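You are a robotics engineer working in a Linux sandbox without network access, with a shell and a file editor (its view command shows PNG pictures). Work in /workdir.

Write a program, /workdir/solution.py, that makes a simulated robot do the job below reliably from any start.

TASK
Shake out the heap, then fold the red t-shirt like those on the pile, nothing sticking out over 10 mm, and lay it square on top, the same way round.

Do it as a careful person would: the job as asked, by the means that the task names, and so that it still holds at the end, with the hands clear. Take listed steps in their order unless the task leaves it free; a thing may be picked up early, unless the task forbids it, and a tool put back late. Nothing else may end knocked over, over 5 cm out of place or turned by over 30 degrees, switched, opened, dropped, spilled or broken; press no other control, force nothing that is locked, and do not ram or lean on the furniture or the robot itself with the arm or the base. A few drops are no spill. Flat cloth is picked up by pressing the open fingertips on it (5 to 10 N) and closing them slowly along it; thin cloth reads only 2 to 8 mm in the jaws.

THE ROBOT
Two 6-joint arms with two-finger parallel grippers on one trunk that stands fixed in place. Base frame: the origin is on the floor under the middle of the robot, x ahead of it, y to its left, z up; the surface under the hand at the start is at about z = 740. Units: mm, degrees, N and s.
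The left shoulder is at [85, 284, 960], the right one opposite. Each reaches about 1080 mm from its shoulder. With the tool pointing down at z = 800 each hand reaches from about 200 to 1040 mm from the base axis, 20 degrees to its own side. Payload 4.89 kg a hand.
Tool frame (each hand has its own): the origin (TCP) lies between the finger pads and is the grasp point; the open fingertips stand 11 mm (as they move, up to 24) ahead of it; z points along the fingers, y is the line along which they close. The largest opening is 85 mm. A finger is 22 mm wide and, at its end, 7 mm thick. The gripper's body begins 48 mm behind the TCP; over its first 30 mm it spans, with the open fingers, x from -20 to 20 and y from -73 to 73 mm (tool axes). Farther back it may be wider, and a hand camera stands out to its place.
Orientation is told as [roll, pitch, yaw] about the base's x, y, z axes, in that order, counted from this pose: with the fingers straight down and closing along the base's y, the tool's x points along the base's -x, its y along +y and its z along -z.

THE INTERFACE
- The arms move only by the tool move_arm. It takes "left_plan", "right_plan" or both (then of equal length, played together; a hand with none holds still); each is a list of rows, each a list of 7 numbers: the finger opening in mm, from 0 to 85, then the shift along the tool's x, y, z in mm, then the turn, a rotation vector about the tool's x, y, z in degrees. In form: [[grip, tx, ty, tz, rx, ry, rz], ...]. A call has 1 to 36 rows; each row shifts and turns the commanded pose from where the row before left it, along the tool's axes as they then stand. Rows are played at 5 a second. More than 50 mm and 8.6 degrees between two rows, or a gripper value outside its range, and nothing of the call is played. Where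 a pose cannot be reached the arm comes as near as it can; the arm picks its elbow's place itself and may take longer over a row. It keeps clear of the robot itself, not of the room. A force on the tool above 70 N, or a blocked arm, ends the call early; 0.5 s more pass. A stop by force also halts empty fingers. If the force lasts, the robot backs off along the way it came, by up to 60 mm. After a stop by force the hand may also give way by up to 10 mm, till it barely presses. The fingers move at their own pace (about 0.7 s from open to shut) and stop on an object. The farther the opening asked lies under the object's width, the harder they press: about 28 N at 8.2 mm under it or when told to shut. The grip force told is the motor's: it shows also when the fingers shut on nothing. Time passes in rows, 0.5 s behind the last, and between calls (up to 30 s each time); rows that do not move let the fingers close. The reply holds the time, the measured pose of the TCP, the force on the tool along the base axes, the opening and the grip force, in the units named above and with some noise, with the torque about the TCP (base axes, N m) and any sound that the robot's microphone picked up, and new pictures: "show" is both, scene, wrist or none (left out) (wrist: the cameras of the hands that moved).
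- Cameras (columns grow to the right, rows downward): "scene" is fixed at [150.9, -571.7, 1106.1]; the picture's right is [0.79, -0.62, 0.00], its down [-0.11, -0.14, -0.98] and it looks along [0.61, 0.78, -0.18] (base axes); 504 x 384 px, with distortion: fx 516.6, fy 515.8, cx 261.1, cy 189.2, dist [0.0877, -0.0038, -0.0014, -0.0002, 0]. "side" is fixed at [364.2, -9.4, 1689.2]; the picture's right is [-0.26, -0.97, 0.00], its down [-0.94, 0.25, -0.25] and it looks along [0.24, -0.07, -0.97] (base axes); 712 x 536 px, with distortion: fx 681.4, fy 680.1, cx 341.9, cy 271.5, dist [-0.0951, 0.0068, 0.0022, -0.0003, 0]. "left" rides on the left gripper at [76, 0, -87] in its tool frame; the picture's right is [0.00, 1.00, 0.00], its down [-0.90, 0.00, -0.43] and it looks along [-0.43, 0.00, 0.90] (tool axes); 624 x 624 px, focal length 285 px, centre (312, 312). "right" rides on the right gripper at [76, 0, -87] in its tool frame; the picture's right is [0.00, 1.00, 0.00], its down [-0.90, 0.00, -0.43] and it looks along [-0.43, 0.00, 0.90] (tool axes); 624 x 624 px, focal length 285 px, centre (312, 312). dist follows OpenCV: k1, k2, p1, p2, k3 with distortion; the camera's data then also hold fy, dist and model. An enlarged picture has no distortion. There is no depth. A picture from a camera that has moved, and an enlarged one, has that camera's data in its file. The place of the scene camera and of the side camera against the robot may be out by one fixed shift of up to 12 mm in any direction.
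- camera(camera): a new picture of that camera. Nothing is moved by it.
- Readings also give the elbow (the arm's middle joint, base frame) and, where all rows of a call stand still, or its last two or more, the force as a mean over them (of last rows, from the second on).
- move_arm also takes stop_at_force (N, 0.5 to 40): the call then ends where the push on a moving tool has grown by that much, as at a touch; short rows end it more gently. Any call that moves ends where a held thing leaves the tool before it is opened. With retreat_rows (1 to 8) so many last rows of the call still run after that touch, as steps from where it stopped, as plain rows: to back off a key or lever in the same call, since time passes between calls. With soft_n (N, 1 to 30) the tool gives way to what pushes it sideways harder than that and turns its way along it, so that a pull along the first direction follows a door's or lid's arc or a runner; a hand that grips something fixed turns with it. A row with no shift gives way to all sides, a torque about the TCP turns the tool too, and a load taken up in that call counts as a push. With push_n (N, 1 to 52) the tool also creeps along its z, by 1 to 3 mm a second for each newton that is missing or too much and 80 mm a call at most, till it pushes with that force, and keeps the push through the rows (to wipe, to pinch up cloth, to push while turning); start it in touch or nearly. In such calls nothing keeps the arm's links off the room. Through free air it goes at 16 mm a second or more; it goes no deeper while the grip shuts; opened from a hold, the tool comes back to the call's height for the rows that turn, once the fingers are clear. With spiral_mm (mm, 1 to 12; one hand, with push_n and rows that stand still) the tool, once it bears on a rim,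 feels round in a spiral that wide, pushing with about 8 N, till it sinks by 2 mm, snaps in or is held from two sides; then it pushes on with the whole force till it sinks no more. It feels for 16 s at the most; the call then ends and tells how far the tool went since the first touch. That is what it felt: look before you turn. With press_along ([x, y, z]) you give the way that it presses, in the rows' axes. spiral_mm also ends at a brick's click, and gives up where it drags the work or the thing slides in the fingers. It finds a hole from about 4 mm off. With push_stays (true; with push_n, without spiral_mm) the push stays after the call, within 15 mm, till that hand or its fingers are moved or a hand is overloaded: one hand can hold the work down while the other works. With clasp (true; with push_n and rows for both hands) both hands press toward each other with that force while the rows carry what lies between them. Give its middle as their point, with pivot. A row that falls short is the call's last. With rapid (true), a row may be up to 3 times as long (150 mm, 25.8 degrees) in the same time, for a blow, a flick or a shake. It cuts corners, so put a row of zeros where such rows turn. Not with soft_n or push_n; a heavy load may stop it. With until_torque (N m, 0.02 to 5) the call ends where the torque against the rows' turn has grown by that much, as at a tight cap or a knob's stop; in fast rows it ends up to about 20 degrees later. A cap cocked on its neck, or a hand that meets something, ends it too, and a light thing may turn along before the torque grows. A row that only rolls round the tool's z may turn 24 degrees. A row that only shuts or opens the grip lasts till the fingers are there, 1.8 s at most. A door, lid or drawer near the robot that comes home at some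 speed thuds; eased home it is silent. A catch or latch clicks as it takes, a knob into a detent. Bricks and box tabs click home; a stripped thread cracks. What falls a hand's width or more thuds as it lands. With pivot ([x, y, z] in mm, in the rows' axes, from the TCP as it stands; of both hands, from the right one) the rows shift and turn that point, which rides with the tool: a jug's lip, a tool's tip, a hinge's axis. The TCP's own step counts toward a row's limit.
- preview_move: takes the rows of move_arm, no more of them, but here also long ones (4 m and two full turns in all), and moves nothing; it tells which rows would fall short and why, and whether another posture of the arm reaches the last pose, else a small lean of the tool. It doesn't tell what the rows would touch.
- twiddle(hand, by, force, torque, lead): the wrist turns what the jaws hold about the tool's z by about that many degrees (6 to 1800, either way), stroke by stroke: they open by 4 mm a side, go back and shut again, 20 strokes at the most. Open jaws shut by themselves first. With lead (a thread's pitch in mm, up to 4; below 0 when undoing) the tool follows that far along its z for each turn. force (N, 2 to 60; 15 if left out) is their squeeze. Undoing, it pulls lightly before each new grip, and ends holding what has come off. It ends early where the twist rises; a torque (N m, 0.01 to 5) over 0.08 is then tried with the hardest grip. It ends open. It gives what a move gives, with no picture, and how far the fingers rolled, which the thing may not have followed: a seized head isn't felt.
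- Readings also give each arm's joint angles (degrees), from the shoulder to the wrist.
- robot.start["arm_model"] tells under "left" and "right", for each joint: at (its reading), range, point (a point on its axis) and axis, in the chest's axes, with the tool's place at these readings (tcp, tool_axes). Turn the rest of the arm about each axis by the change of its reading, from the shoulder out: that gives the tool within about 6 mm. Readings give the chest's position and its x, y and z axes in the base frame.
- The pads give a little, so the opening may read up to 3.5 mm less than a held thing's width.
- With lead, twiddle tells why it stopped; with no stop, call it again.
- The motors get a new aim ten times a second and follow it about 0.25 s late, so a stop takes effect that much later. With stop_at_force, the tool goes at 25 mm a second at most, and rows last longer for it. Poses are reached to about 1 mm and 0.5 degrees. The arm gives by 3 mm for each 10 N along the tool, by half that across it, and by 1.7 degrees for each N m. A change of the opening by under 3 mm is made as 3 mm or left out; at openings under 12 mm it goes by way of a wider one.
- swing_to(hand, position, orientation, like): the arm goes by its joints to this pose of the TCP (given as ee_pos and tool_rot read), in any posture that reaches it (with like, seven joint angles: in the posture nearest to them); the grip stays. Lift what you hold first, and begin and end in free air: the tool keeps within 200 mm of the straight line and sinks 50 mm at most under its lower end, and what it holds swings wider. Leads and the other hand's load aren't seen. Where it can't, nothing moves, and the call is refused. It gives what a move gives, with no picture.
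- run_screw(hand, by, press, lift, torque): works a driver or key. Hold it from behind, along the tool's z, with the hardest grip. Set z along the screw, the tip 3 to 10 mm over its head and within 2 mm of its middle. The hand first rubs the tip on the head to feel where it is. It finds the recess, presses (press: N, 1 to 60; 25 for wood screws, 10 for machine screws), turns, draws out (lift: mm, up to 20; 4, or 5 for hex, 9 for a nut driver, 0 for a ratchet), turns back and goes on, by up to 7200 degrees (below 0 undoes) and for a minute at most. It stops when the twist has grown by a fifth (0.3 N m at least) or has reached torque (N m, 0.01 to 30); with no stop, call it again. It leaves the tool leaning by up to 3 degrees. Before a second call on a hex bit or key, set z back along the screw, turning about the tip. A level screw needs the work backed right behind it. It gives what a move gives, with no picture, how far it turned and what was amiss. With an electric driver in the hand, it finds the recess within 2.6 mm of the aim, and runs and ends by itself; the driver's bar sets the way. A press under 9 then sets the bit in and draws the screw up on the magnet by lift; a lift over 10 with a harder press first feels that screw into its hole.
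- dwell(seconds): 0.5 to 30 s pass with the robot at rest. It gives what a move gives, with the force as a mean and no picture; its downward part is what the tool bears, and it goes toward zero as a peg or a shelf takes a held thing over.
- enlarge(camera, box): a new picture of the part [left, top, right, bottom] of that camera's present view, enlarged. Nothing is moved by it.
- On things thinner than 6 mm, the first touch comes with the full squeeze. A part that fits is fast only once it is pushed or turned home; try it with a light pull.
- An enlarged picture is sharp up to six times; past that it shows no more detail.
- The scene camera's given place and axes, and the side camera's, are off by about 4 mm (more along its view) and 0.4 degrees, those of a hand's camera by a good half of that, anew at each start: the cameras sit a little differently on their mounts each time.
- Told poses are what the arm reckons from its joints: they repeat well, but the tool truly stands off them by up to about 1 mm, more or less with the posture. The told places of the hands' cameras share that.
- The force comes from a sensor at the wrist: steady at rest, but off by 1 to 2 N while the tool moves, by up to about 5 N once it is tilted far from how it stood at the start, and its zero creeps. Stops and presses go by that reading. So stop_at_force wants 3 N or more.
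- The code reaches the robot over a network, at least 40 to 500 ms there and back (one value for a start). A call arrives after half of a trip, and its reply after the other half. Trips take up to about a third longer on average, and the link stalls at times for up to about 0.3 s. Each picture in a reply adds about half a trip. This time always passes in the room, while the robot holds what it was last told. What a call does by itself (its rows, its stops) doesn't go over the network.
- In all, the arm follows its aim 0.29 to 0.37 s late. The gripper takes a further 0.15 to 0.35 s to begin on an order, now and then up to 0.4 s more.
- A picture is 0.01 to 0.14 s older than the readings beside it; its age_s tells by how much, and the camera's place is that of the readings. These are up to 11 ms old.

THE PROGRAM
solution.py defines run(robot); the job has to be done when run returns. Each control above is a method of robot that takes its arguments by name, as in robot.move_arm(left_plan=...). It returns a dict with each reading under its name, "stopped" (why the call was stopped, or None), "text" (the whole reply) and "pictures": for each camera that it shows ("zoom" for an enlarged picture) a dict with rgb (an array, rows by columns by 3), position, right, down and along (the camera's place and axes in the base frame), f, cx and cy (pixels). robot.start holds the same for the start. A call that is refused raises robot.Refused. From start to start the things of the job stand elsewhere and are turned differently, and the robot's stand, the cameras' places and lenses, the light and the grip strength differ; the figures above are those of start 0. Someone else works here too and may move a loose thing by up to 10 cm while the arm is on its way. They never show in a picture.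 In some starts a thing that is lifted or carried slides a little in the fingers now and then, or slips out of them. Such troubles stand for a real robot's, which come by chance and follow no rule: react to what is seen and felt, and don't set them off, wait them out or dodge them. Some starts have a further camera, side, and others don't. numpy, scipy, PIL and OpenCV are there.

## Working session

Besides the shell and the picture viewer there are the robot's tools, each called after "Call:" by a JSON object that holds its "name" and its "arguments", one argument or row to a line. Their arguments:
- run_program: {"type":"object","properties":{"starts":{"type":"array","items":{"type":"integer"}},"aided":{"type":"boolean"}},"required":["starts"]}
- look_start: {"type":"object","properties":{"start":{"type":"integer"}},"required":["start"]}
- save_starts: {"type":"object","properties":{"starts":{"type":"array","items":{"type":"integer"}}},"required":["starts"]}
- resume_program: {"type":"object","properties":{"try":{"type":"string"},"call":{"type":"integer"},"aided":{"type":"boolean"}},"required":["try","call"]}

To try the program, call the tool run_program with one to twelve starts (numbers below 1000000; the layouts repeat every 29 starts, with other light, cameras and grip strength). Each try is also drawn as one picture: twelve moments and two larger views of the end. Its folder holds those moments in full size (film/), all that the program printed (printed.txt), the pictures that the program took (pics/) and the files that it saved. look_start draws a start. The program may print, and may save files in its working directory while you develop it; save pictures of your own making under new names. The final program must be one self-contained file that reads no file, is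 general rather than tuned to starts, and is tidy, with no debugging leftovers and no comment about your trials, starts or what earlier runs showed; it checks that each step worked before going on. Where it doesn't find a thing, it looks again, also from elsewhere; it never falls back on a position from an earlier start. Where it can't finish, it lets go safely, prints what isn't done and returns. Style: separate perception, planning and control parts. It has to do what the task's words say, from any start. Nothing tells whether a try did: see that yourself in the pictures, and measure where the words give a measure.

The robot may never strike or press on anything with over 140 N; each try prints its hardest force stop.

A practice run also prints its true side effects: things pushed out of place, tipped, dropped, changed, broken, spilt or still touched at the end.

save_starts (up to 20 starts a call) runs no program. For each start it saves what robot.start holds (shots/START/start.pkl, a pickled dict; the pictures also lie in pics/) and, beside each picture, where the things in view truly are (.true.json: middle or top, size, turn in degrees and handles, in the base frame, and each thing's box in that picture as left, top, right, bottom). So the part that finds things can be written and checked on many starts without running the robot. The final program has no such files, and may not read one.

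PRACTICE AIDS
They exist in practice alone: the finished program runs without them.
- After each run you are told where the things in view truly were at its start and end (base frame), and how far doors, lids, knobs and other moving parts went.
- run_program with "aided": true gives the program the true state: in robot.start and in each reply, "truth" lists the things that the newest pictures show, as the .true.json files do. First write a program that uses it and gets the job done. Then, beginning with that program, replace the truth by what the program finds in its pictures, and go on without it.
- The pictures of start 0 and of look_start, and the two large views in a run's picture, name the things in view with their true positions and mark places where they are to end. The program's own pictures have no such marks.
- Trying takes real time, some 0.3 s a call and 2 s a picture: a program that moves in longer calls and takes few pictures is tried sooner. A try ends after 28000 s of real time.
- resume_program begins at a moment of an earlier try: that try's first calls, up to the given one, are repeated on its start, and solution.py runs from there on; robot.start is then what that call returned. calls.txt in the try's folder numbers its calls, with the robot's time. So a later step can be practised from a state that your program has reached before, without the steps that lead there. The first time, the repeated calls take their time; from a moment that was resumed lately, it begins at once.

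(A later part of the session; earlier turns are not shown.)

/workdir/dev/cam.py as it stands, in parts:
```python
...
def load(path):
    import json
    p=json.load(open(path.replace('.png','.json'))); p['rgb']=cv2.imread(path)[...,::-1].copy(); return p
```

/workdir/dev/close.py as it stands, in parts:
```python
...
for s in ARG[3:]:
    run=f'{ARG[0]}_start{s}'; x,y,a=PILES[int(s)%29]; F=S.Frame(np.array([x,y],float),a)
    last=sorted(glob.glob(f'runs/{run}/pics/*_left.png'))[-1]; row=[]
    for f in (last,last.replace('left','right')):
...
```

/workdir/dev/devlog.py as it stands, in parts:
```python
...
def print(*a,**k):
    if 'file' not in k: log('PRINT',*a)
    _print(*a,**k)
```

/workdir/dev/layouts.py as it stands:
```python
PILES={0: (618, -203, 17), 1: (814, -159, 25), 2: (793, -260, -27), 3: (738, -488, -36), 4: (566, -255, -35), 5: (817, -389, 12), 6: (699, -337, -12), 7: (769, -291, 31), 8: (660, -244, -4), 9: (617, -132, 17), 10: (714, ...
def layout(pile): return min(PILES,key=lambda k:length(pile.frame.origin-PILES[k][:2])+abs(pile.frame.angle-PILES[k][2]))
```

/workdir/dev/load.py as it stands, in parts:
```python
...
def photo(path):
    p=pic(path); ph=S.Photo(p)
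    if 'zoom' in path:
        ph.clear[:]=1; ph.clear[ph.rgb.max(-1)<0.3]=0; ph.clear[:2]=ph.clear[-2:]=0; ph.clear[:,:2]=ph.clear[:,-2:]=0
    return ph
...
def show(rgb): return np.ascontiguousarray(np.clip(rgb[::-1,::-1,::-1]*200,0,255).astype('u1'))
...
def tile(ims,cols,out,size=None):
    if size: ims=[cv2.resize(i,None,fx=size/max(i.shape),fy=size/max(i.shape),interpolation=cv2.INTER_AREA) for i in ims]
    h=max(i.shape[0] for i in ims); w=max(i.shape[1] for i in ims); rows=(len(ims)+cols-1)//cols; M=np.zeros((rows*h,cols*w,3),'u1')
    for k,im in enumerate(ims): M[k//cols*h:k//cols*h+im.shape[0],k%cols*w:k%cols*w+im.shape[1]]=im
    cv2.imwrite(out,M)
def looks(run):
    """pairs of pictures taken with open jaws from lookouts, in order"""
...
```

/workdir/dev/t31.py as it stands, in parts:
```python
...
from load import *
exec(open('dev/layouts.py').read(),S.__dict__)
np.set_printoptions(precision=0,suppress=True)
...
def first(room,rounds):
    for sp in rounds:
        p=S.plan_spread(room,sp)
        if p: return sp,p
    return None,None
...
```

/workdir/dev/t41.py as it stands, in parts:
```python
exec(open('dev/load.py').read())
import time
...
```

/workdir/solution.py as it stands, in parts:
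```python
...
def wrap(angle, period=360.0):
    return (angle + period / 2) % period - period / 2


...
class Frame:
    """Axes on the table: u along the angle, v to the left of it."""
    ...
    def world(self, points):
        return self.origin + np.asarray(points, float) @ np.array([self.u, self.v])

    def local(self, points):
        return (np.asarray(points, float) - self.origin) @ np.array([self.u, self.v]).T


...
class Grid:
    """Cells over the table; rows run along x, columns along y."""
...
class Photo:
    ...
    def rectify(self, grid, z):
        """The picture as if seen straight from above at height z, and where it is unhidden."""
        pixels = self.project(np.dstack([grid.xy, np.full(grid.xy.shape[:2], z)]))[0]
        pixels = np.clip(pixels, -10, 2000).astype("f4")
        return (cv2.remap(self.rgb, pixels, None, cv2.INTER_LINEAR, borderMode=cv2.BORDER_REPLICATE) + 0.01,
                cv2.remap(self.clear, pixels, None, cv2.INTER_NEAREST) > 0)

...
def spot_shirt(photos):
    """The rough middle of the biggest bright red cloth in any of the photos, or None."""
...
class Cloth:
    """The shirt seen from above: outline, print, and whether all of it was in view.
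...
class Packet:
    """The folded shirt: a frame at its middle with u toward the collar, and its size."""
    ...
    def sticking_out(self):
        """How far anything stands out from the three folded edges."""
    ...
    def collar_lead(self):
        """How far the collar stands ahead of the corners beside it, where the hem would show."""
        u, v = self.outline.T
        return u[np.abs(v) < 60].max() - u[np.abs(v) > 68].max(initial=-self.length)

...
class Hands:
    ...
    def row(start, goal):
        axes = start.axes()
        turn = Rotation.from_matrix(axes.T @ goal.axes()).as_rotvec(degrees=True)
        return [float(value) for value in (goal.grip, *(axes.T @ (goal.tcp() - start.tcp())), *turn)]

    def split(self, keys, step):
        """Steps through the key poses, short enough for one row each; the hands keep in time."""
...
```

Call:
{"name": "run_program", "arguments": {
  "starts": [204,205,206,208,210,211,214,216,218,220,224,225]
}}

```text
start 204: the program ran to its end; ended at 198 s after 63 calls; force stops 0; side effects: none; picture: runs/041_start204/film.png
truly, at the start (base frame, mm): patched red t-shirt middle [745.0, 161.0, 763.0], its own corners (two of the hem, then the upper outer ends) [[659.0, 129.0, 742.0], [737.0, 81.0, 755.0], [812.0, 81.0, 751.0], [696.0, 257.0, 741.0]], the middle of its top edge [856.0, 142.0, 755.0], 24% lying open; folded yellow t-shirt middle [814.0, -159.0, 770.0], turned -65.0 degrees; short divider middle [595.0, 433.0, 757.0], turned -180.0 degrees; long divider middle [595.0, 468.0, 757.0], turned -180.0 degrees; short divider middle [595.0, 503.0, 757.0], turned -180.0 degrees; long divider middle [595.0, 538.0, 757.0], turned -180.0 degrees; divider holder middle [595.0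, 503.0, 746.0], turned -90.0 degrees; folded blue t-shirt middle [815.0, -149.0, 750.0], turned -68.0 degrees; short divider middle [595.0, 573.0, 757.0], turned -180.0 degrees; green button tube middle [448.0, 538.0, 762.0], turned -90.0 degrees; pink chalk shaker middle [382.0, 500.0, 760.0], turned -90.0 degrees; number four slice middle [655.0, -449.0, 749.0], turned -180.0 degrees; blue darning wool middle [382.0, 575.0, 761.0], turned -90.0 degrees; number two slice middle [775.0, -451.0, 749.0], turned -180.0 degrees; leaflet middle [848.0, 725.0, 873.0], turned -90.0 degrees
truly, at the end (base frame, mm): patched red t-shirt middle [816.0, -160.0, 795.0], its own corners (two of the hem, then the upper outer ends) [[872.0, -96.0, 796.0], [904.0, -159.0, 797.0], [867.0, -199.0, 791.0], [832.0, -103.0, 799.0]], the middle of its top edge [898.0, -116.0, 784.0], 28% lying open; short divider middle [595.0, 433.0, 757.0], turned -180.0 degrees; green button tube middle [448.0, 538.0, 762.0], turned -90.0 degrees; pink chalk shaker middle [382.0, 500.0, 760.0], turned -90.0 degrees; long divider middle [595.0, 468.0, 757.0], turned -180.0 degrees; short divider middle [595.0, 503.0, 757.0], turned -180.0 degrees; long divider middle [595.0, 538.0, 757.0], turned -180.0 degrees; divider holder middle [595.0, 503.0, 746.0], turned -90.0 degrees; blue darning wool middle [382.0, 575.0, 761.0], turned -90.0 degrees; number four slice middle [655.0, -449.0, 749.0], turned -180.0 degrees; short divider middle [595.0, 573.0, 757.0], turned -180.0 degrees
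The shirt lies folded on the pile.

start 205: the program ran to its end; ended at 225 s after 71 calls; force stops 0; side effects: none; picture: runs/041_start205/film.png
truly, at the start (base frame, mm): patched red t-shirt middle [677.0, -41.0, 763.0], its own corners (two of the hem, then the upper outer ends) [[595.0, -82.0, 742.0], [678.0, -121.0, 755.0], [753.0, -112.0, 751.0], [618.0, 49.0, 741.0]], the middle of its top edge [789.0, -47.0, 755.0], 24% lying open; short divider middle [545.0, 283.0, 757.0], turned -180.0 degrees; long divider middle [545.0, 318.0, 757.0], turned -180.0 degrees; folded yellow t-shirt middle [792.0, -260.0, 770.0], turned -117.0 degrees; short divider middle [545.0, 353.0, 757.0], turned -180.0 degrees; divider holder middle [545.0, 353.0, 746.0], turned -90.0 degrees; folded blue t-shirt middle [795.0, -258.0, 750.0], turned -120.0 degrees; long divider middle [545.0, 388.0, 757.0], turned -180.0 degrees; green button tube middle [398.0, 387.0, 762.0], turned -90.0 degrees; short divider middle [545.0, 423.0, 757.0], turned -180.0 degrees; pink chalk shaker middle [332.0, 350.0, 760.0], turned -90.0 degrees; blue darning wool middle [332.0, 425.0, 761.0], turned -90.0 degrees; number four slice middle [605.0, -600.0, 749.0], turned -180.0 degrees; number two slice middle [725.0, -601.0, 749.0], turned -180.0 degrees
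truly, at the end (base frame, mm): patched red t-shirt middle [794.0, -260.0, 796.0], its own corners (two of the hem, then the upper outer ends) [[883.0, -250.0, 787.0], [826.0, -340.0, 795.0], [810.0, -307.0, 808.0], [851.0, -237.0, 800.0]], the middle of its top edge [883.0, -304.0, 780.0], 29% lying open; green button tube middle [398.0, 387.0, 762.0], turned -90.0 degrees; long divider middle [545.0, 388.0, 757.0], turned -180.0 degrees; short divider middle [545.0, 423.0, 757.0], turned -180.0 degrees; short divider middle [545.0, 353.0, 757.0], turned -180.0 degrees; long divider middle [545.0, 318.0, 757.0], turned -180.0 degrees; divider holder middle [545.0, 353.0, 746.0], turned -90.0 degrees; short divider middle [545.0, 283.0, 757.0], turned -180.0 degrees; pink chalk shaker middle [332.0, 350.0, 760.0], turned -90.0 degrees
The shirt lies folded on the pile.

start 206: the program ran to its end; ended at 841 s after 270 calls; force stops 0; side effects: none; picture: runs/041_start206/film.png
truly, at the start (base frame, mm): patched red t-shirt middle [847.0, -239.0, 763.0], its own corners (two of the hem, then the upper outer ends) [[759.0, -261.0, 742.0], [831.0, -318.0, 755.0], [905.0, -325.0, 751.0], [809.0, -138.0, 741.0]], the middle of its top edge [955.0, -269.0, 755.0], 24% lying open; pink chalk shaker middle [532.0, 150.0, 760.0], turned -90.0 degrees; green button tube middle [598.0, 187.0, 762.0], turned -90.0 degrees; blue darning wool middle [532.0, 225.0, 761.0], turned -90.0 degrees; folded yellow t-shirt middle [738.0, -488.0, 770.0], turned -126.0 degrees; long divider middle [745.0, 118.0, 757.0], turned -180.0 degrees; short divider middle [745.0, 83.0, 757.0], turned -180.0 degrees; short divider middle [745.0, 153.0, 757.0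], turned -180.0 degrees; long divider middle [745.0, 188.0, 757.0], turned -180.0 degrees; folded blue t-shirt middle [738.0, -484.0, 750.0], turned -128.0 degrees; divider holder middle [745.0, 153.0, 746.0], turned -90.0 degrees; short divider middle [745.0, 223.0, 757.0], turned -180.0 degrees
truly, at the end (base frame, mm): patched red t-shirt middle [736.0, -487.0, 795.0], its own corners (two of the hem, then the upper outer ends) [[829.0, -499.0, 788.0], [761.0, -575.0, 791.0], [757.0, -566.0, 796.0], [792.0, -493.0, 804.0]], the middle of its top edge [817.0, -542.0, 782.0], 29% lying open; blue darning wool middle [532.0, 225.0, 761.0], turned -90.0 degrees
Starting over: something sticks out at a side.
The shirt lies folded on the pile.

start 208: the program ran to its end; ended at 199 s after 65 calls; force stops 0; side effects: none; picture: runs/041_start208/film.png
truly, at the start (base frame, mm): patched red t-shirt middle [682.0, -199.0, 763.0], its own corners (two of the hem, then the upper outer ends) [[593.0, -220.0, 742.0], [664.0, -278.0, 755.0], [738.0, -287.0, 751.0], [646.0, -98.0, 741.0]], the middle of its top edge [789.0, -232.0, 755.0], 24% lying open; short divider middle [595.0, 133.0, 757.0], turned -180.0 degrees; long divider middle [595.0, 168.0, 757.0], turned -180.0 degrees; short divider middle [595.0, 203.0, 757.0], turned -180.0 degrees; long divider middle [595.0, 238.0, 757.0], turned -180.0 degrees; divider holder middle [595.0, 203.0, 746.0], turned -90.0 degrees; green button tube middle [448.0, 237.0, 762.0], turned -90.0 degrees; short divider middle [595.0, 273.0, 757.0], turned -180.0 degrees; pink chalk shaker middle [382.0, 200.0, 760.0], turned -90.0 degrees; folded yellow t-shirt middle [817.0, -389.0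, 770.0], turned -78.0 degrees; blue darning wool middle [382.0, 275.0, 761.0], turned -90.0 degrees; folded blue t-shirt middle [821.0, -379.0, 750.0], turned -81.0 degrees
truly, at the end (base frame, mm): patched red t-shirt middle [816.0, -389.0, 795.0], its own corners (two of the hem, then the upper outer ends) [[881.0, -327.0, 786.0], [907.0, -404.0, 788.0], [854.0, -440.0, 793.0], [839.0, -347.0, 796.0]], the middle of its top edge [913.0, -373.0, 781.0], 27% lying open; short divider middle [595.0, 273.0, 757.0], turned -180.0 degrees; long divider middle [595.0, 238.0, 757.0], turned -180.0 degrees
The shirt lies folded on the pile.

start 210: the program ran to its end; ended at 602 s after 185 calls; force stops 0; side effects: none; picture: runs/041_start210/film.png
truly, at the start (base frame, mm): patched red t-shirt middle [717.0, -62.0, 763.0], its own corners (two of the hem, then the upper outer ends) [[627.0, -73.0, 742.0], [691.0, -138.0, 755.0], [764.0, -155.0, 751.0], [692.0, 43.0, 741.0]], the middle of its top edge [821.0, -106.0, 755.0], 24% lying open; short divider middle [545.0, 283.0, 757.0], turned -180.0 degrees; long divider middle [545.0, 318.0, 757.0], turned -180.0 degrees; short divider middle [545.0, 353.0, 757.0], turned -180.0 degrees; divider holder middle [545.0, 353.0, 746.0], turned -90.0 degrees; long divider middle [545.0, 388.0, 757.0], turned -180.0 degrees; short divider middle [545.0, 423.0, 757.0], turned -180.0 degrees; folded yellow t-shirt middle [769.0, -291.0, 770.0], turned -59.0 degrees; folded blue t-shirt middle [770.0, -284.0, 750.0], turned -62.0 degrees; green button tube middle [398.0, 387.0, 762.0], turned -90.0 degrees; pink chalk shaker middle [332.0, 350.0, 760.0], turned -90.0 degrees; blue darning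 wool middle [332.0, 425.0, 761.0], turned -90.0 degrees; leaflet middle [799.0, 575.0, 873.0], turned -90.0 degrees
truly, at the end (base frame, mm): patched red t-shirt middle [762.0, -298.0, 797.0], its own corners (two of the hem, then the upper outer ends) [[817.0, -259.0, 789.0], [852.0, -277.0, 793.0], [825.0, -338.0, 794.0], [755.0, -282.0, 797.0]], the middle of its top edge [846.0, -258.0, 782.0], 26% lying open; green button tube middle [398.0, 387.0, 762.0], turned -90.0 degrees; long divider middle [545.0, 388.0, 757.0], turned -180.0 degrees; short divider middle [545.0, 423.0, 757.0], turned -180.0 degrees; short divider middle [545.0, 353.0, 757.0], turned -180.0 degrees; long divider middle [545.0, 318.0, 757.0], turned -180.0 degrees; divider holder middle [545.0, 353.0, 746.0], turned -90.0 degrees; short divider middle [545.0, 283.0, 757.0], turned -180.0 degrees; blue darning wool middle [332.0, 425.0, 761.0], turned -90.0 degrees; pink chalk shaker middle [332.0, 350.0, 760.0], turned -90.0 degrees
Starting over: a side isn't folded straight.
The shirt lies folded on the pile.

start 211: the program ran to its end; ended at 249 s after 81 calls; force stops 0; side effects: none; picture: runs/041_start211/film.png
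truly, at the start (base frame, mm): patched red t-shirt middle [634.0, 61.0, 763.0], its own corners (two of the hem, then the upper outer ends) [[546.0, 38.0, 742.0], [619.0, -18.0, 755.0], [693.0, -24.0, 751.0], [595.0, 161.0, 741.0]], the middle of its top edge [743.0, 32.0, 755.0], 24% lying open; folded yellow t-shirt middle [660.0, -244.0, 770.0], turned -94.0 degrees; folded blue t-shirt middle [666.0, -240.0, 750.0], turned -96.0 degrees; short divider middle [495.0, 333.0, 757.0], turned -180.0 degrees; long divider middle [495.0, 368.0, 757.0], turned -180.0 degrees; short divider middle [495.0, 403.0, 757.0], turned -180.0 degrees; divider holder middle [495.0, 403.0, 746.0], turned -90.0 degrees; long divider middle [495.0, 438.0, 757.0], turned -180.0 degrees; short divider middle [495.0, 473.0, 757.0], turned -180.0 degrees; leaflet middle [749.0, 625.0, 873.0], turned -90.0 degrees
truly, at the end (base frame, mm): patched red t-shirt middle [655.0, -247.0, 796.0], its own corners (two of the hem, then the upper outer ends) [[713.0, -229.0, 791.0], [725.0, -299.0, 786.0], [685.0, -313.0, 801.0], [684.0, -220.0, 789.0]], the middle of its top edge [759.0, -264.0, 780.0], 28% lying open; number four slice middle [555.0, -550.0, 749.0], turned -180.0 degrees; folded yellow t-shirt middle [660.0, -244.0, 770.0], turned -94.0 degrees
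The shirt lies folded on the pile.

start 214: the program ran to its end; ended at 186 s after 63 calls; force stops 0; side effects: none; picture: runs/041_start214/film.png
truly, at the start (base frame, mm): patched red t-shirt middle [586.0, 11.0, 763.0], its own corners (two of the hem, then the upper outer ends) [[497.0, 29.0, 742.0], [537.0, -53.0, 755.0], [602.0, -92.0, 751.0], [595.0, 118.0, 741.0]], the middle of its top edge [671.0, -63.0, 755.0], 24% lying open; folded yellow t-shirt middle [651.0, -307.0, 770.0], turned -79.0 degrees; folded blue t-shirt middle [655.0, -298.0, 750.0], turned -82.0 degrees; short divider middle [545.0, 283.0, 757.0], turned -180.0 degrees; long divider middle [545.0, 318.0, 757.0], turned -180.0 degrees; short divider middle [545.0, 353.0, 757.0], turned -180.0 degrees; divider holder middle [545.0, 353.0, 746.0], turned -90.0 degrees; long divider middle [545.0, 388.0, 757.0], turned -180.0 degrees; short divider middle [545.0, 423.0, 757.0], turned -180.0 degrees; green button tube middle [398.0, 388.0, 762.0], turned -90.0 degrees; number two slice middle [725.0, -601.0, 749.0], turned -180.0 degrees; number four slice middle [605.0, -599.0, 749.0], turned -180.0 degrees; pink chalk shaker middle [332.0, 350.0, 760.0], turned -90.0 degrees; hem plate middle [828.0, -610.0, 744.0], turned 90.0 degrees
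truly, at the end (base frame, mm): patched red t-shirt middle [645.0, -312.0, 796.0], its own corners (two of the hem, then the upper outer ends) [[716.0, -275.0, 787.0], [710.0, -356.0, 798.0], [672.0, -355.0, 805.0], [681.0, -261.0, 795.0]], the middle of its top edge [746.0, -302.0, 782.0], 27% lying open; long divider middle [545.0, 388.0, 757.0], turned -180.0 degrees; short divider middle [545.0, 423.0, 757.0], turned -180.0 degrees; green button tube middle [398.0, 388.0, 762.0], turned -90.0 degrees; short divider middle [545.0, 353.0, 757.0], turned -180.0 degrees; long divider middle [545.0, 318.0, 757.0], turned -180.0 degrees; divider holder middle [545.0, 353.0, 746.0], turned -90.0 degrees; short divider middle [545.0, 283.0, 757.0], turned -180.0 degrees; pink chalk shaker middle [332.0, 350.0, 760.0], turned -90.0 degrees; folded yellow t-shirt middle [650.0, -307.0, 770.0], turned -79.0 degrees; folded blue t-shirt middle [655.0, -298.0, 750.0], turned -82.0 degrees
The shirt lies folded on the pile.

start 216: the program ran to its end; ended at 192 s after 63 calls; force stops 0; side effects: none; picture: runs/041_start216/film.png
truly, at the start (base frame, mm): patched red t-shirt middle [723.0, 85.0, 763.0], its own corners (two of the hem, then the upper outer ends) [[632.0, 82.0, 742.0], [691.0, 11.0, 755.0], [762.0, -12.0, 751.0], [708.0, 191.0, 741.0]], the middle of its top edge [823.0, 32.0, 755.0], 24% lying open; folded yellow t-shirt middle [610.0, -224.0, 770.0], turned -85.0 degrees; folded blue t-shirt middle [616.0, -217.0, 750.0], turned -88.0 degrees; short divider middle [595.0, 333.0, 757.0], turned -180.0 degrees; long divider middle [595.0, 368.0, 757.0], turned -180.0 degrees; short divider middle [595.0, 403.0, 757.0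], turned -180.0 degrees; divider holder middle [595.0, 403.0, 746.0], turned -90.0 degrees; long divider middle [595.0, 438.0, 757.0], turned -180.0 degrees; short divider middle [595.0, 473.0, 757.0], turned -180.0 degrees; green button tube middle [448.0, 437.0, 762.0], turned -90.0 degrees; leaflet middle [849.0, 625.0, 873.0], turned -90.0 degrees; pink chalk shaker middle [382.0, 400.0, 760.0], turned -90.0 degrees
truly, at the end (base frame, mm): patched red t-shirt middle [604.0, -226.0, 797.0], its own corners (two of the hem, then the upper outer ends) [[665.0, -196.0, 787.0], [672.0, -268.0, 786.0], [649.0, -304.0, 783.0], [642.0, -170.0, 797.0]], the middle of its top edge [704.0, -212.0, 782.0], 29% lying open; green button tube middle [448.0, 437.0, 762.0], turned -90.0 degrees; pink chalk shaker middle [382.0, 400.0, 760.0], turned -90.0 degrees; short divider middle [595.0, 403.0, 757.0], turned -180.0 degrees; long divider middle [595.0, 368.0, 757.0], turned -180.0 degrees; long divider middle [595.0, 438.0, 757.0], turned -180.0 degrees; short divider middle [595.0, 333.0, 757.0], turned -180.0 degrees; divider holder middle [595.0, 403.0, 746.0], turned -90.0 degrees; folded yellow t-shirt middle [610.0, -224.0, 770.0], turned -85.0 degrees
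The shirt lies folded on the pile.

start 218: the program ran to its end; ended at 194 s after 64 calls; force stops 0; side effects: none; picture: runs/041_start218/film.png
truly, at the start (base frame, mm): patched red t-shirt middle [700.0, -65.0, 763.0], its own corners (two of the hem, then the upper outer ends) [[609.0, -62.0, 742.0], [662.0, -136.0, 755.0], [732.0, -164.0, 751.0], [691.0, 42.0, 741.0]], the middle of its top edge [796.0, -124.0, 755.0], 24% lying open; short divider middle [545.0, 283.0, 757.0], turned -180.0 degrees; folded yellow t-shirt middle [789.0, -281.0, 770.0], turned -124.0 degrees; long divider middle [545.0, 318.0, 757.0], turned -180.0 degrees; folded blue t-shirt middle [790.0, -276.0, 750.0], turned -126.0 degrees; short divider middle [545.0, 353.0, 757.0], turned -180.0 degrees; divider holder middle [545.0, 353.0, 746.0], turned -90.0 degrees; long divider middle [545.0, 388.0, 757.0], turned -180.0 degrees; green button tube middle [398.0, 387.0, 762.0], turned -90.0 degrees; short divider middle [545.0, 423.0, 757.0], turned -180.0 degrees; pink chalk shaker middle [332.0, 350.0, 760.0], turned -90.0 degrees
truly, at the end (base frame, mm): patched red t-shirt middle [787.0, -277.0, 794.0], its own corners (two of the hem, then the upper outer ends) [[869.0, -288.0, 791.0], [817.0, -359.0, 789.0], [826.0, -322.0, 788.0], [835.0, -270.0, 790.0]], the middle of its top edge [878.0, -328.0, 780.0], 29% lying open; green button tube middle [398.0, 387.0, 762.0], turned -90.0 degrees; long divider middle [545.0, 388.0, 757.0], turned -180.0 degrees; short divider middle [545.0, 353.0, 757.0], turned -180.0 degrees; long divider middle [545.0, 318.0, 757.0], turned -180.0 degrees; divider holder middle [545.0, 353.0, 746.0],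 turned -90.0 degrees; short divider middle [545.0, 283.0, 757.0], turned -180.0 degrees
The shirt lies folded on the pile.

start 220: the program ran to its end; ended at 424 s after 142 calls; force stops 0; side effects: none; picture: runs/041_start220/film.png
truly, at the start (base frame, mm): patched red t-shirt middle [731.0, 107.0, 763.0], its own corners (two of the hem, then the upper outer ends) [[645.0, 79.0, 742.0], [721.0, 27.0, 755.0], [796.0, 25.0, 751.0], [687.0, 205.0, 741.0]], the middle of its top edge [842.0, 84.0, 755.0], 24% lying open; short divider middle [595.0, 433.0, 757.0], turned -180.0 degrees; long divider middle [595.0, 468.0, 757.0], turned -180.0 degrees; short divider middle [595.0, 503.0, 757.0], turned -180.0 degrees; divider holder middle [595.0, 503.0, 746.0], turned -90.0 degrees; long divider middle [595.0, 538.0, 757.0], turned -180.0 degrees; green button tube middle [448.0, 538.0, 762.0], turned -90.0 degrees; pink chalk shaker middle [382.0, 500.0, 760.0], turned -90.0 degrees; short divider middle [595.0, 573.0, 757.0], turned -180.0 degrees; folded yellow t-shirt middle [765.0, -110.0, 770.0], turned -79.0 degrees; folded blue t-shirt middle [769.0, -101.0, 750.0], turned -82.0 degrees; blue darning wool middle [382.0, 575.0, 761.0], turned -90.0 degrees
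truly, at the end (base frame, mm): patched red t-shirt middle [758.0, -112.0, 797.0], its own corners (two of the hem, then the upper outer ends) [[820.0, -69.0, 798.0], [847.0, -137.0, 789.0], [808.0, -162.0, 794.0], [776.0, -77.0, 802.0]], the middle of its top edge [853.0, -86.0, 782.0], 27% lying open; short divider middle [595.0, 433.0, 757.0], turned -180.0 degrees; green button tube middle [448.0, 538.0, 762.0], turned -90.0 degrees; pink chalk shaker middle [382.0, 500.0, 760.0], turned -90.0 degrees; long divider middle [595.0, 468.0, 757.0], turned -180.0 degrees; short divider middle [595.0, 503.0, 757.0], turned -180.0 degrees; long divider middle [595.0, 538.0, 757.0], turned -180.0 degrees; divider holder middle [595.0, 503.0, 746.0], turned -90.0 degrees; blue darning wool middle [382.0, 575.0, 761.0], turned -90.0 degrees; number four slice middle [655.0, -449.0, 749.0], turned -180.0 degrees; short divider middle [595.0, 573.0, 757.0], turned -180.0 degrees
The shirt lies folded on the pile.

start 224: the program ran to its end; ended at 189 s after 63 calls; force stops 0; side effects: none; picture: runs/041_start224/film.png
truly, at the start (base frame, mm): patched red t-shirt middle [659.0, 38.0, 763.0], its own corners (two of the hem, then the upper outer ends) [[573.0, 8.0, 742.0], [649.0, -42.0, 755.0], [724.0, -43.0, 751.0], [612.0, 135.0, 741.0]], the middle of its top edge [769.0, 17.0, 755.0], 24% lying open; short divider middle [545.0, 383.0, 757.0], turned -180.0 degrees; long divider middle [545.0, 418.0, 757.0], turned -180.0 degrees; short divider middle [545.0, 453.0, 757.0], turned -180.0 degrees; folded yellow t-shirt middle [597.0, -225.0, 770.0], turned -102.0 degrees; divider holder middle [545.0, 453.0, 746.0], turned -90.0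 degrees; long divider middle [545.0, 488.0, 757.0], turned -180.0 degrees; folded blue t-shirt middle [601.0, -222.0, 750.0], turned -104.0 degrees; short divider middle [545.0, 523.0, 757.0], turned -180.0 degrees; leaflet middle [799.0, 675.0, 873.0], turned -90.0 degrees; green button tube middle [398.0, 487.0, 762.0], turned -90.0 degrees
truly, at the end (base frame, mm): patched red t-shirt middle [591.0, -224.0, 795.0], its own corners (two of the hem, then the upper outer ends) [[661.0, -227.0, 796.0], [656.0, -275.0, 790.0], [587.0, -274.0, 799.0], [646.0, -203.0, 793.0]], the middle of its top edge [689.0, -248.0, 782.0], 28% lying open; short divider middle [545.0, 383.0, 757.0], turned -180.0 degrees; long divider middle [545.0, 418.0, 757.0], turned -180.0 degrees; short divider middle [545.0, 453.0, 757.0], turned -180.0 degrees; green button tube middle [398.0, 487.0, 762.0], turned -90.0 degrees; long divider middle [545.0, 488.0, 757.0], turned -180.0 degrees; divider holder middle [545.0, 453.0, 746.0], turned -90.0 degrees; short divider middle [545.0, 523.0, 757.0], turned -180.0 degrees; pink chalk shaker middle [332.0, 450.0, 760.0], turned -90.0 degrees; number four slice middle [605.0, -500.0, 749.0], turned -180.0 degrees; folded yellow t-shirt middle [597.0, -225.0, 770.0], turned -102.0 degrees
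The shirt lies folded on the pile.

start 225: the program ran to its end; ended at 861 s after 279 calls; force stops 0; side effects: none; picture: runs/041_start225/film.png
truly, at the start (base frame, mm): patched red t-shirt middle [667.0, 97.0, 763.0], its own corners (two of the hem, then the upper outer ends) [[581.0, 69.0, 742.0], [657.0, 17.0, 755.0], [732.0, 15.0, 751.0], [623.0, 195.0, 741.0]], the middle of its top edge [778.0, 74.0, 755.0], 24% lying open; folded yellow t-shirt middle [542.0, -187.0, 770.0], turned -72.0 degrees; folded blue t-shirt middle [545.0, -176.0, 750.0], turned -75.0 degrees; short divider middle [495.0, 433.0, 757.0], turned -180.0 degrees; long divider middle [495.0, 468.0, 757.0], turned -180.0 degrees; short divider middle [495.0, 503.0, 757.0], turned -180.0 degrees; long divider middle [495.0, 538.0, 757.0], turned -180.0 degrees; divider holder middle [495.0, 503.0, 746.0], turned -90.0 degrees; short divider middle [495.0, 573.0, 757.0], turned -180.0 degrees; leaflet middle [749.0, 725.0, 873.0], turned -90.0 degrees; green button tube middle [348.0, 537.0, 762.0], turned -90.0 degrees; number four slice middle [555.0, -450.0, 749.0], turned -180.0 degrees
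truly, at the end (base frame, mm): patched red t-shirt middle [544.0, -193.0, 797.0], its own corners (two of the hem, then the upper outer ends) [[608.0, -152.0, 787.0], [599.0, -223.0, 785.0], [597.0, -216.0, 795.0], [605.0, -164.0, 800.0]], the middle of its top edge [647.0, -173.0, 774.0], 28% lying open; short divider middle [495.0, 433.0, 757.0], turned -180.0 degrees; long divider middle [495.0, 468.0, 757.0], turned -180.0 degrees; short divider middle [495.0, 503.0, 757.0], turned -180.0 degrees; number four slice middle [555.0, -450.0, 749.0], turned -180.0 degrees; long divider middle [495.0, 538.0, 757.0], turned -180.0 degrees; divider holder middle [495.0, 503.0, 746.0], turned -90.0 degrees; short divider middle [495.0, 573.0, 757.0], turned -180.0 degrees; number three slice middle [555.0, -536.0, 749.0], turned -180.0 degrees; green button tube middle [348.0, 537.0, 762.0], turned -90.0 degrees; folded yellow t-shirt middle [542.0, -186.0, 770.0], turned -72.0 degrees; number two slice middle [675.0, -451.0, 749.0], turned -180.0 degrees; pink chalk shaker middle [282.0, 500.0, 760.0], turned -90.0 degrees
Starting over: it isn't as wide as those on the pile.
The shirt lies folded on the pile.
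```

```bash
cd /workdir && cp solution.py dev/solution_041.py && cp -r src dev/src_041 && cat > dev/judge.py <<'E'
# judge.py run out size starts...: last look of each hand in the true pile's frame, measures, and the film's last frame
import sys; ARG=sys.argv[1:]
exec(open('dev/load.py').read()); exec(open('dev/layouts.py').read().split('def ')[0])
ims=[]; SZ=int(ARG[2])
for s in ARG[3:]:
    run=f'{ARG[0]}_start{s}'; x,y,a=PILES[int(s)%29]; F=S.Frame(np.array([x,y],float),a)
    last=sorted(glob.glob(f'runs/{run}/pics/*_left.png'))[-1]; row=[]; phs=[]
    for f in (last,last.replace('left','right')):
        ph=photo(f); phs.append(ph); g=S.Grid((-135,-135),(135,135),270/SZ); g.xy=F.world(g.xy[:SZ,:SZ]); im=show(ph.rectify(g,802)[0])
        c=lambda u,v:(int(SZ/2-v*SZ/270),int(SZ/2-u*SZ/270)); cv2.rectangle(im,c(99.5,90),c(-99.5,-90),(255,0,0),1); row.append(im)
    cl=S.Cloth(phs,S.spot_shirt(phs),794); p=S.Packet(cl,a); L=F.local(cl.outline)
    print(s,'L %.0f W %.0f fill %.2f out %.1f lead %.1f turn %.1f'%(p.length,p.width,cl.area/p.length/p.width,p.sticking_out(),p.collar_lead(),S.wrap(p.frame.angle-a)),'edges',(L.min(0)+(99.5,90)).round(),(L.max(0)-(99.5,90)).round())
    fm=cv2.imread(f'runs/{run}/film.png')[600:,640:]; row.append(cv2.resize(fm[:,120:520],(SZ,SZ),interpolation=cv2.INTER_AREA))
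    cv2.putText(row[0],s,(4,16),0,0.6,(255,0,255),2); ims+=row[:2]
tile(ims,6,ARG[1])
E
python3 dev/judge.py 041 /tmp/c.png 320 204 205 206 208 210 211 214 216 218 220 224 225
```

```text
204 L 198 W 186 fill 0.88 out 5.3 lead 5.3 turn 1.2 edges [ 6. -6.] [7. 0.]
205 L 202 W 188 fill 0.88 out 5.7 lead 9.5 turn 1.0 edges [ 8. -3.] [12.  5.]
206 L 206 W 191 fill 0.86 out 7.1 lead 9.2 turn -0.9 edges [-1. -4.] [6. 7.]
208 L 197 W 177 fill 0.87 out 6.3 lead 4.1 turn 0.9 edges [5. 9.] [5. 6.]
210 L 195 W 168 fill 0.89 out 4.4 lead 5.7 turn -1.9 edges [-1.  0.] [-5. -9.]
211 L 201 W 172 fill 0.91 out 3.2 lead 3.3 turn -1.5 edges [ 1. -1.] [ 4. -7.]
214 L 201 W 176 fill 0.89 out 6.2 lead 8.6 turn -0.8 edges [ 1. -3.] [ 3. -7.]
216 L 200 W 186 fill 0.89 out 6.5 lead 7.0 turn 0.2 edges [ -1. -11.] [-0. -5.]
218 L 211 W 180 fill 0.87 out 4.7 lead 9.2 turn 1.3 edges [-1.  5.] [13.  4.]
220 L 199 W 175 fill 0.88 out 5.2 lead 7.3 turn 0.0 edges [-1.  1.] [-1. -4.]
224 L 200 W 183 fill 0.89 out 4.7 lead 10.9 turn -2.8 edges [-1. -8.] [ 0. -5.]
225 L 203 W 176 fill 0.85 out 8.2 lead 5.7 turn -3.7 edges [  4. -12.] [ 12. -16.]
```

View /tmp/c.png

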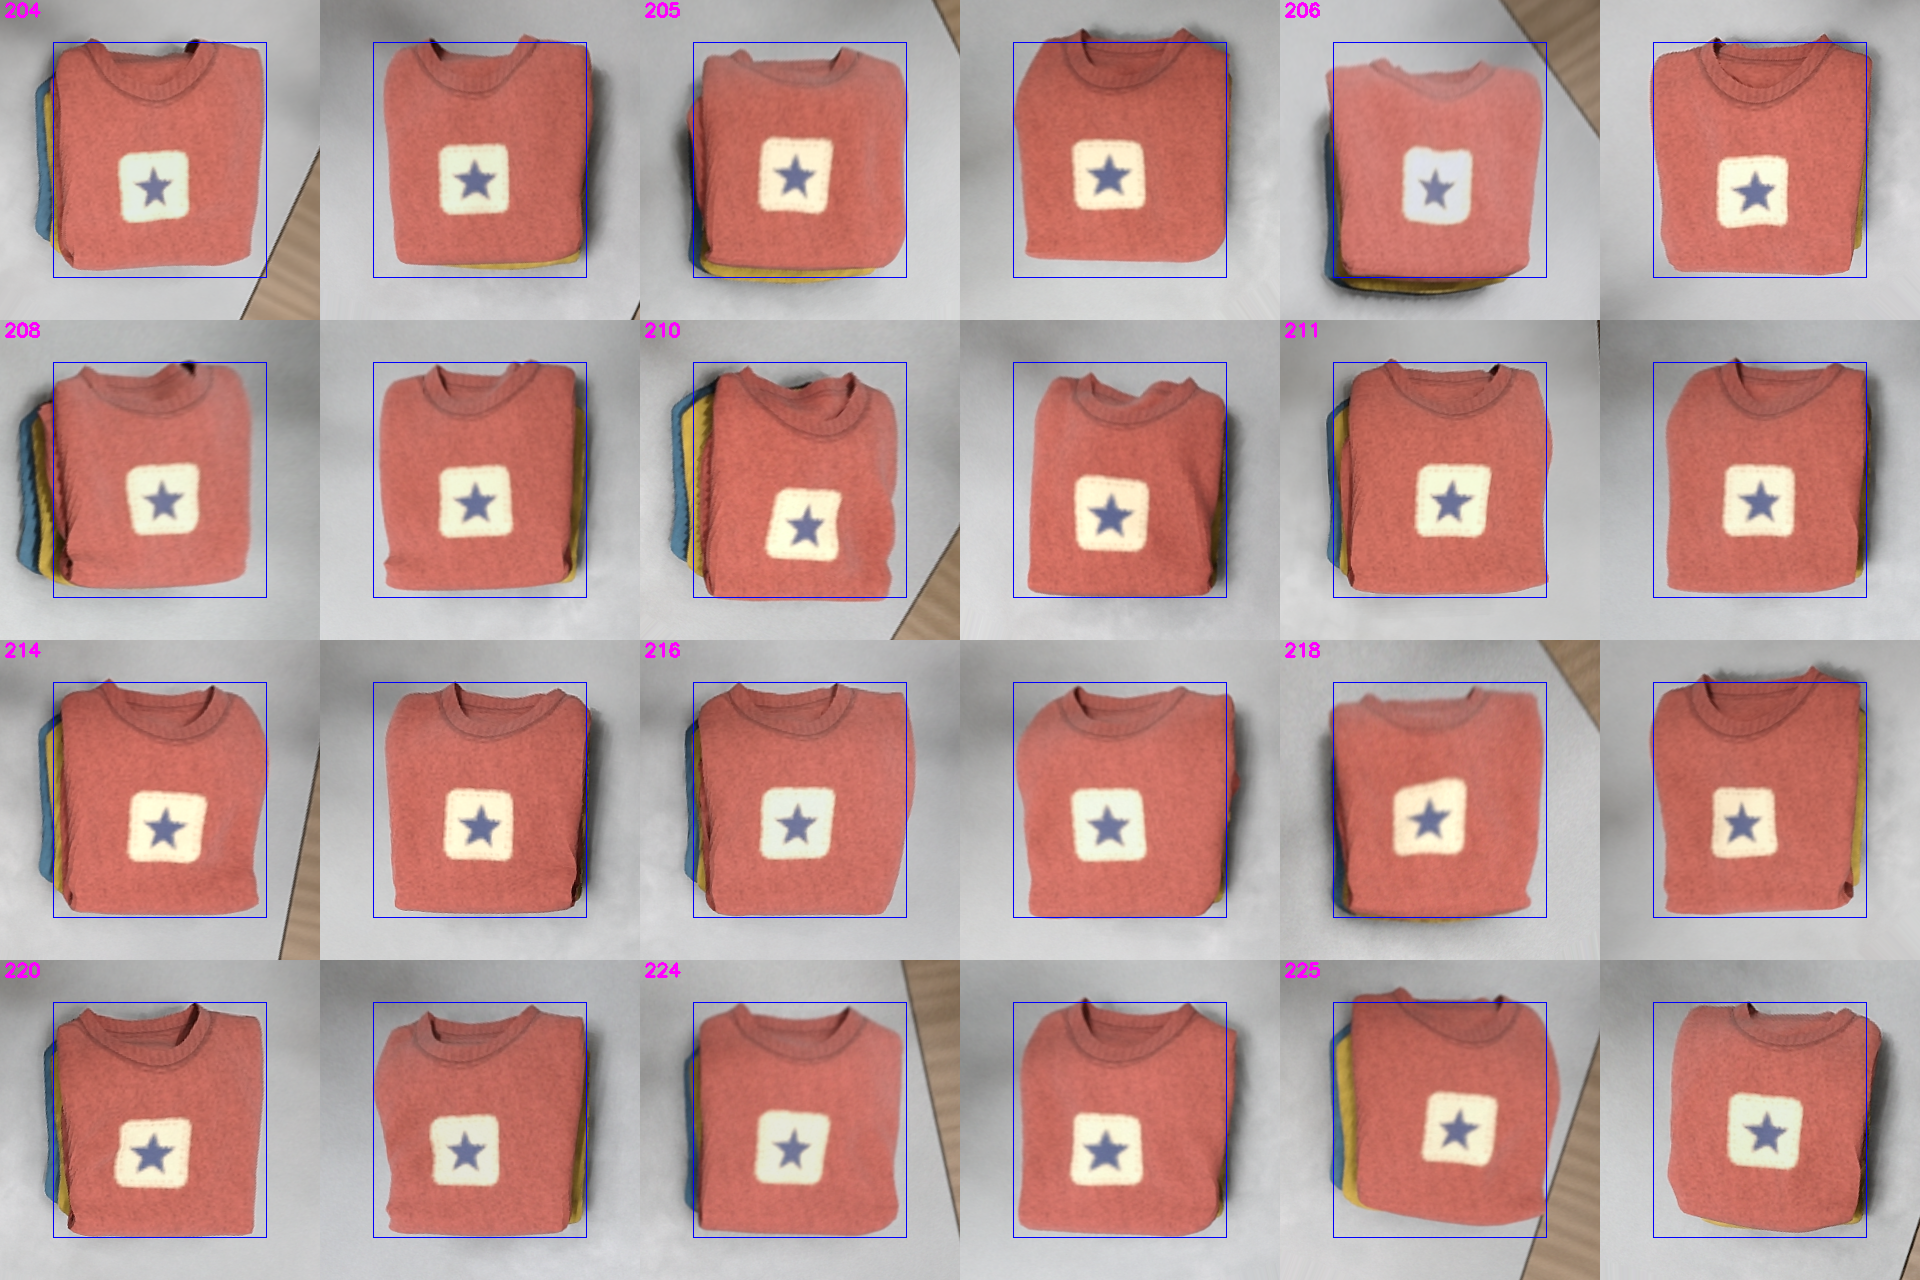

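```bash
cd /workdir && cat > dev/story.py <<'E'
# story.py run out size cols: every look of a clean run, rectified
import sys; ARG=sys.argv[1:]
exec(open('dev/load.py').read())
calls={int(l.split()[0]):float(l.split()[1]) for l in open(f'runs/{ARG[0]}/calls.txt') if l[0].isdigit()}
ims=[]; SZ=int(ARG[2]); prev=0
for pair in looks(ARG[0])[3:]:
    n=int(pair[0].split('/')[-1][:3]); ph=[photo(f) for f in pair]; m=S.spot_shirt(ph)
    if m is None or ph[0].place[2]<1100 and n<12 and prev==0: prev=0.1; continue
    g=S.Grid(m-280,m+280,560/SZ); a,s1=ph[0].rectify(g,744); b,s2=ph[1].rectify(g,744); first=(s1&~s2)|(s1&(g.xy[...,1]>m[1]))
    im=show(np.where(first[...,None],a,b))[:SZ,:SZ].copy(); cv2.putText(im,'%d %s'%(n,m.round().astype(int).tolist()),(3,SZ-5),0,0.45,(160,0,160),1); ims.append(im)
tile(ims,int(ARG[3]),ARG[1])
E
python3 dev/story.py 041_start206 /tmp/s1.png 240 8 & python3 dev/story.py 041_start225 /tmp/s2.png 240 8; wait
```

```text
(no output)
```

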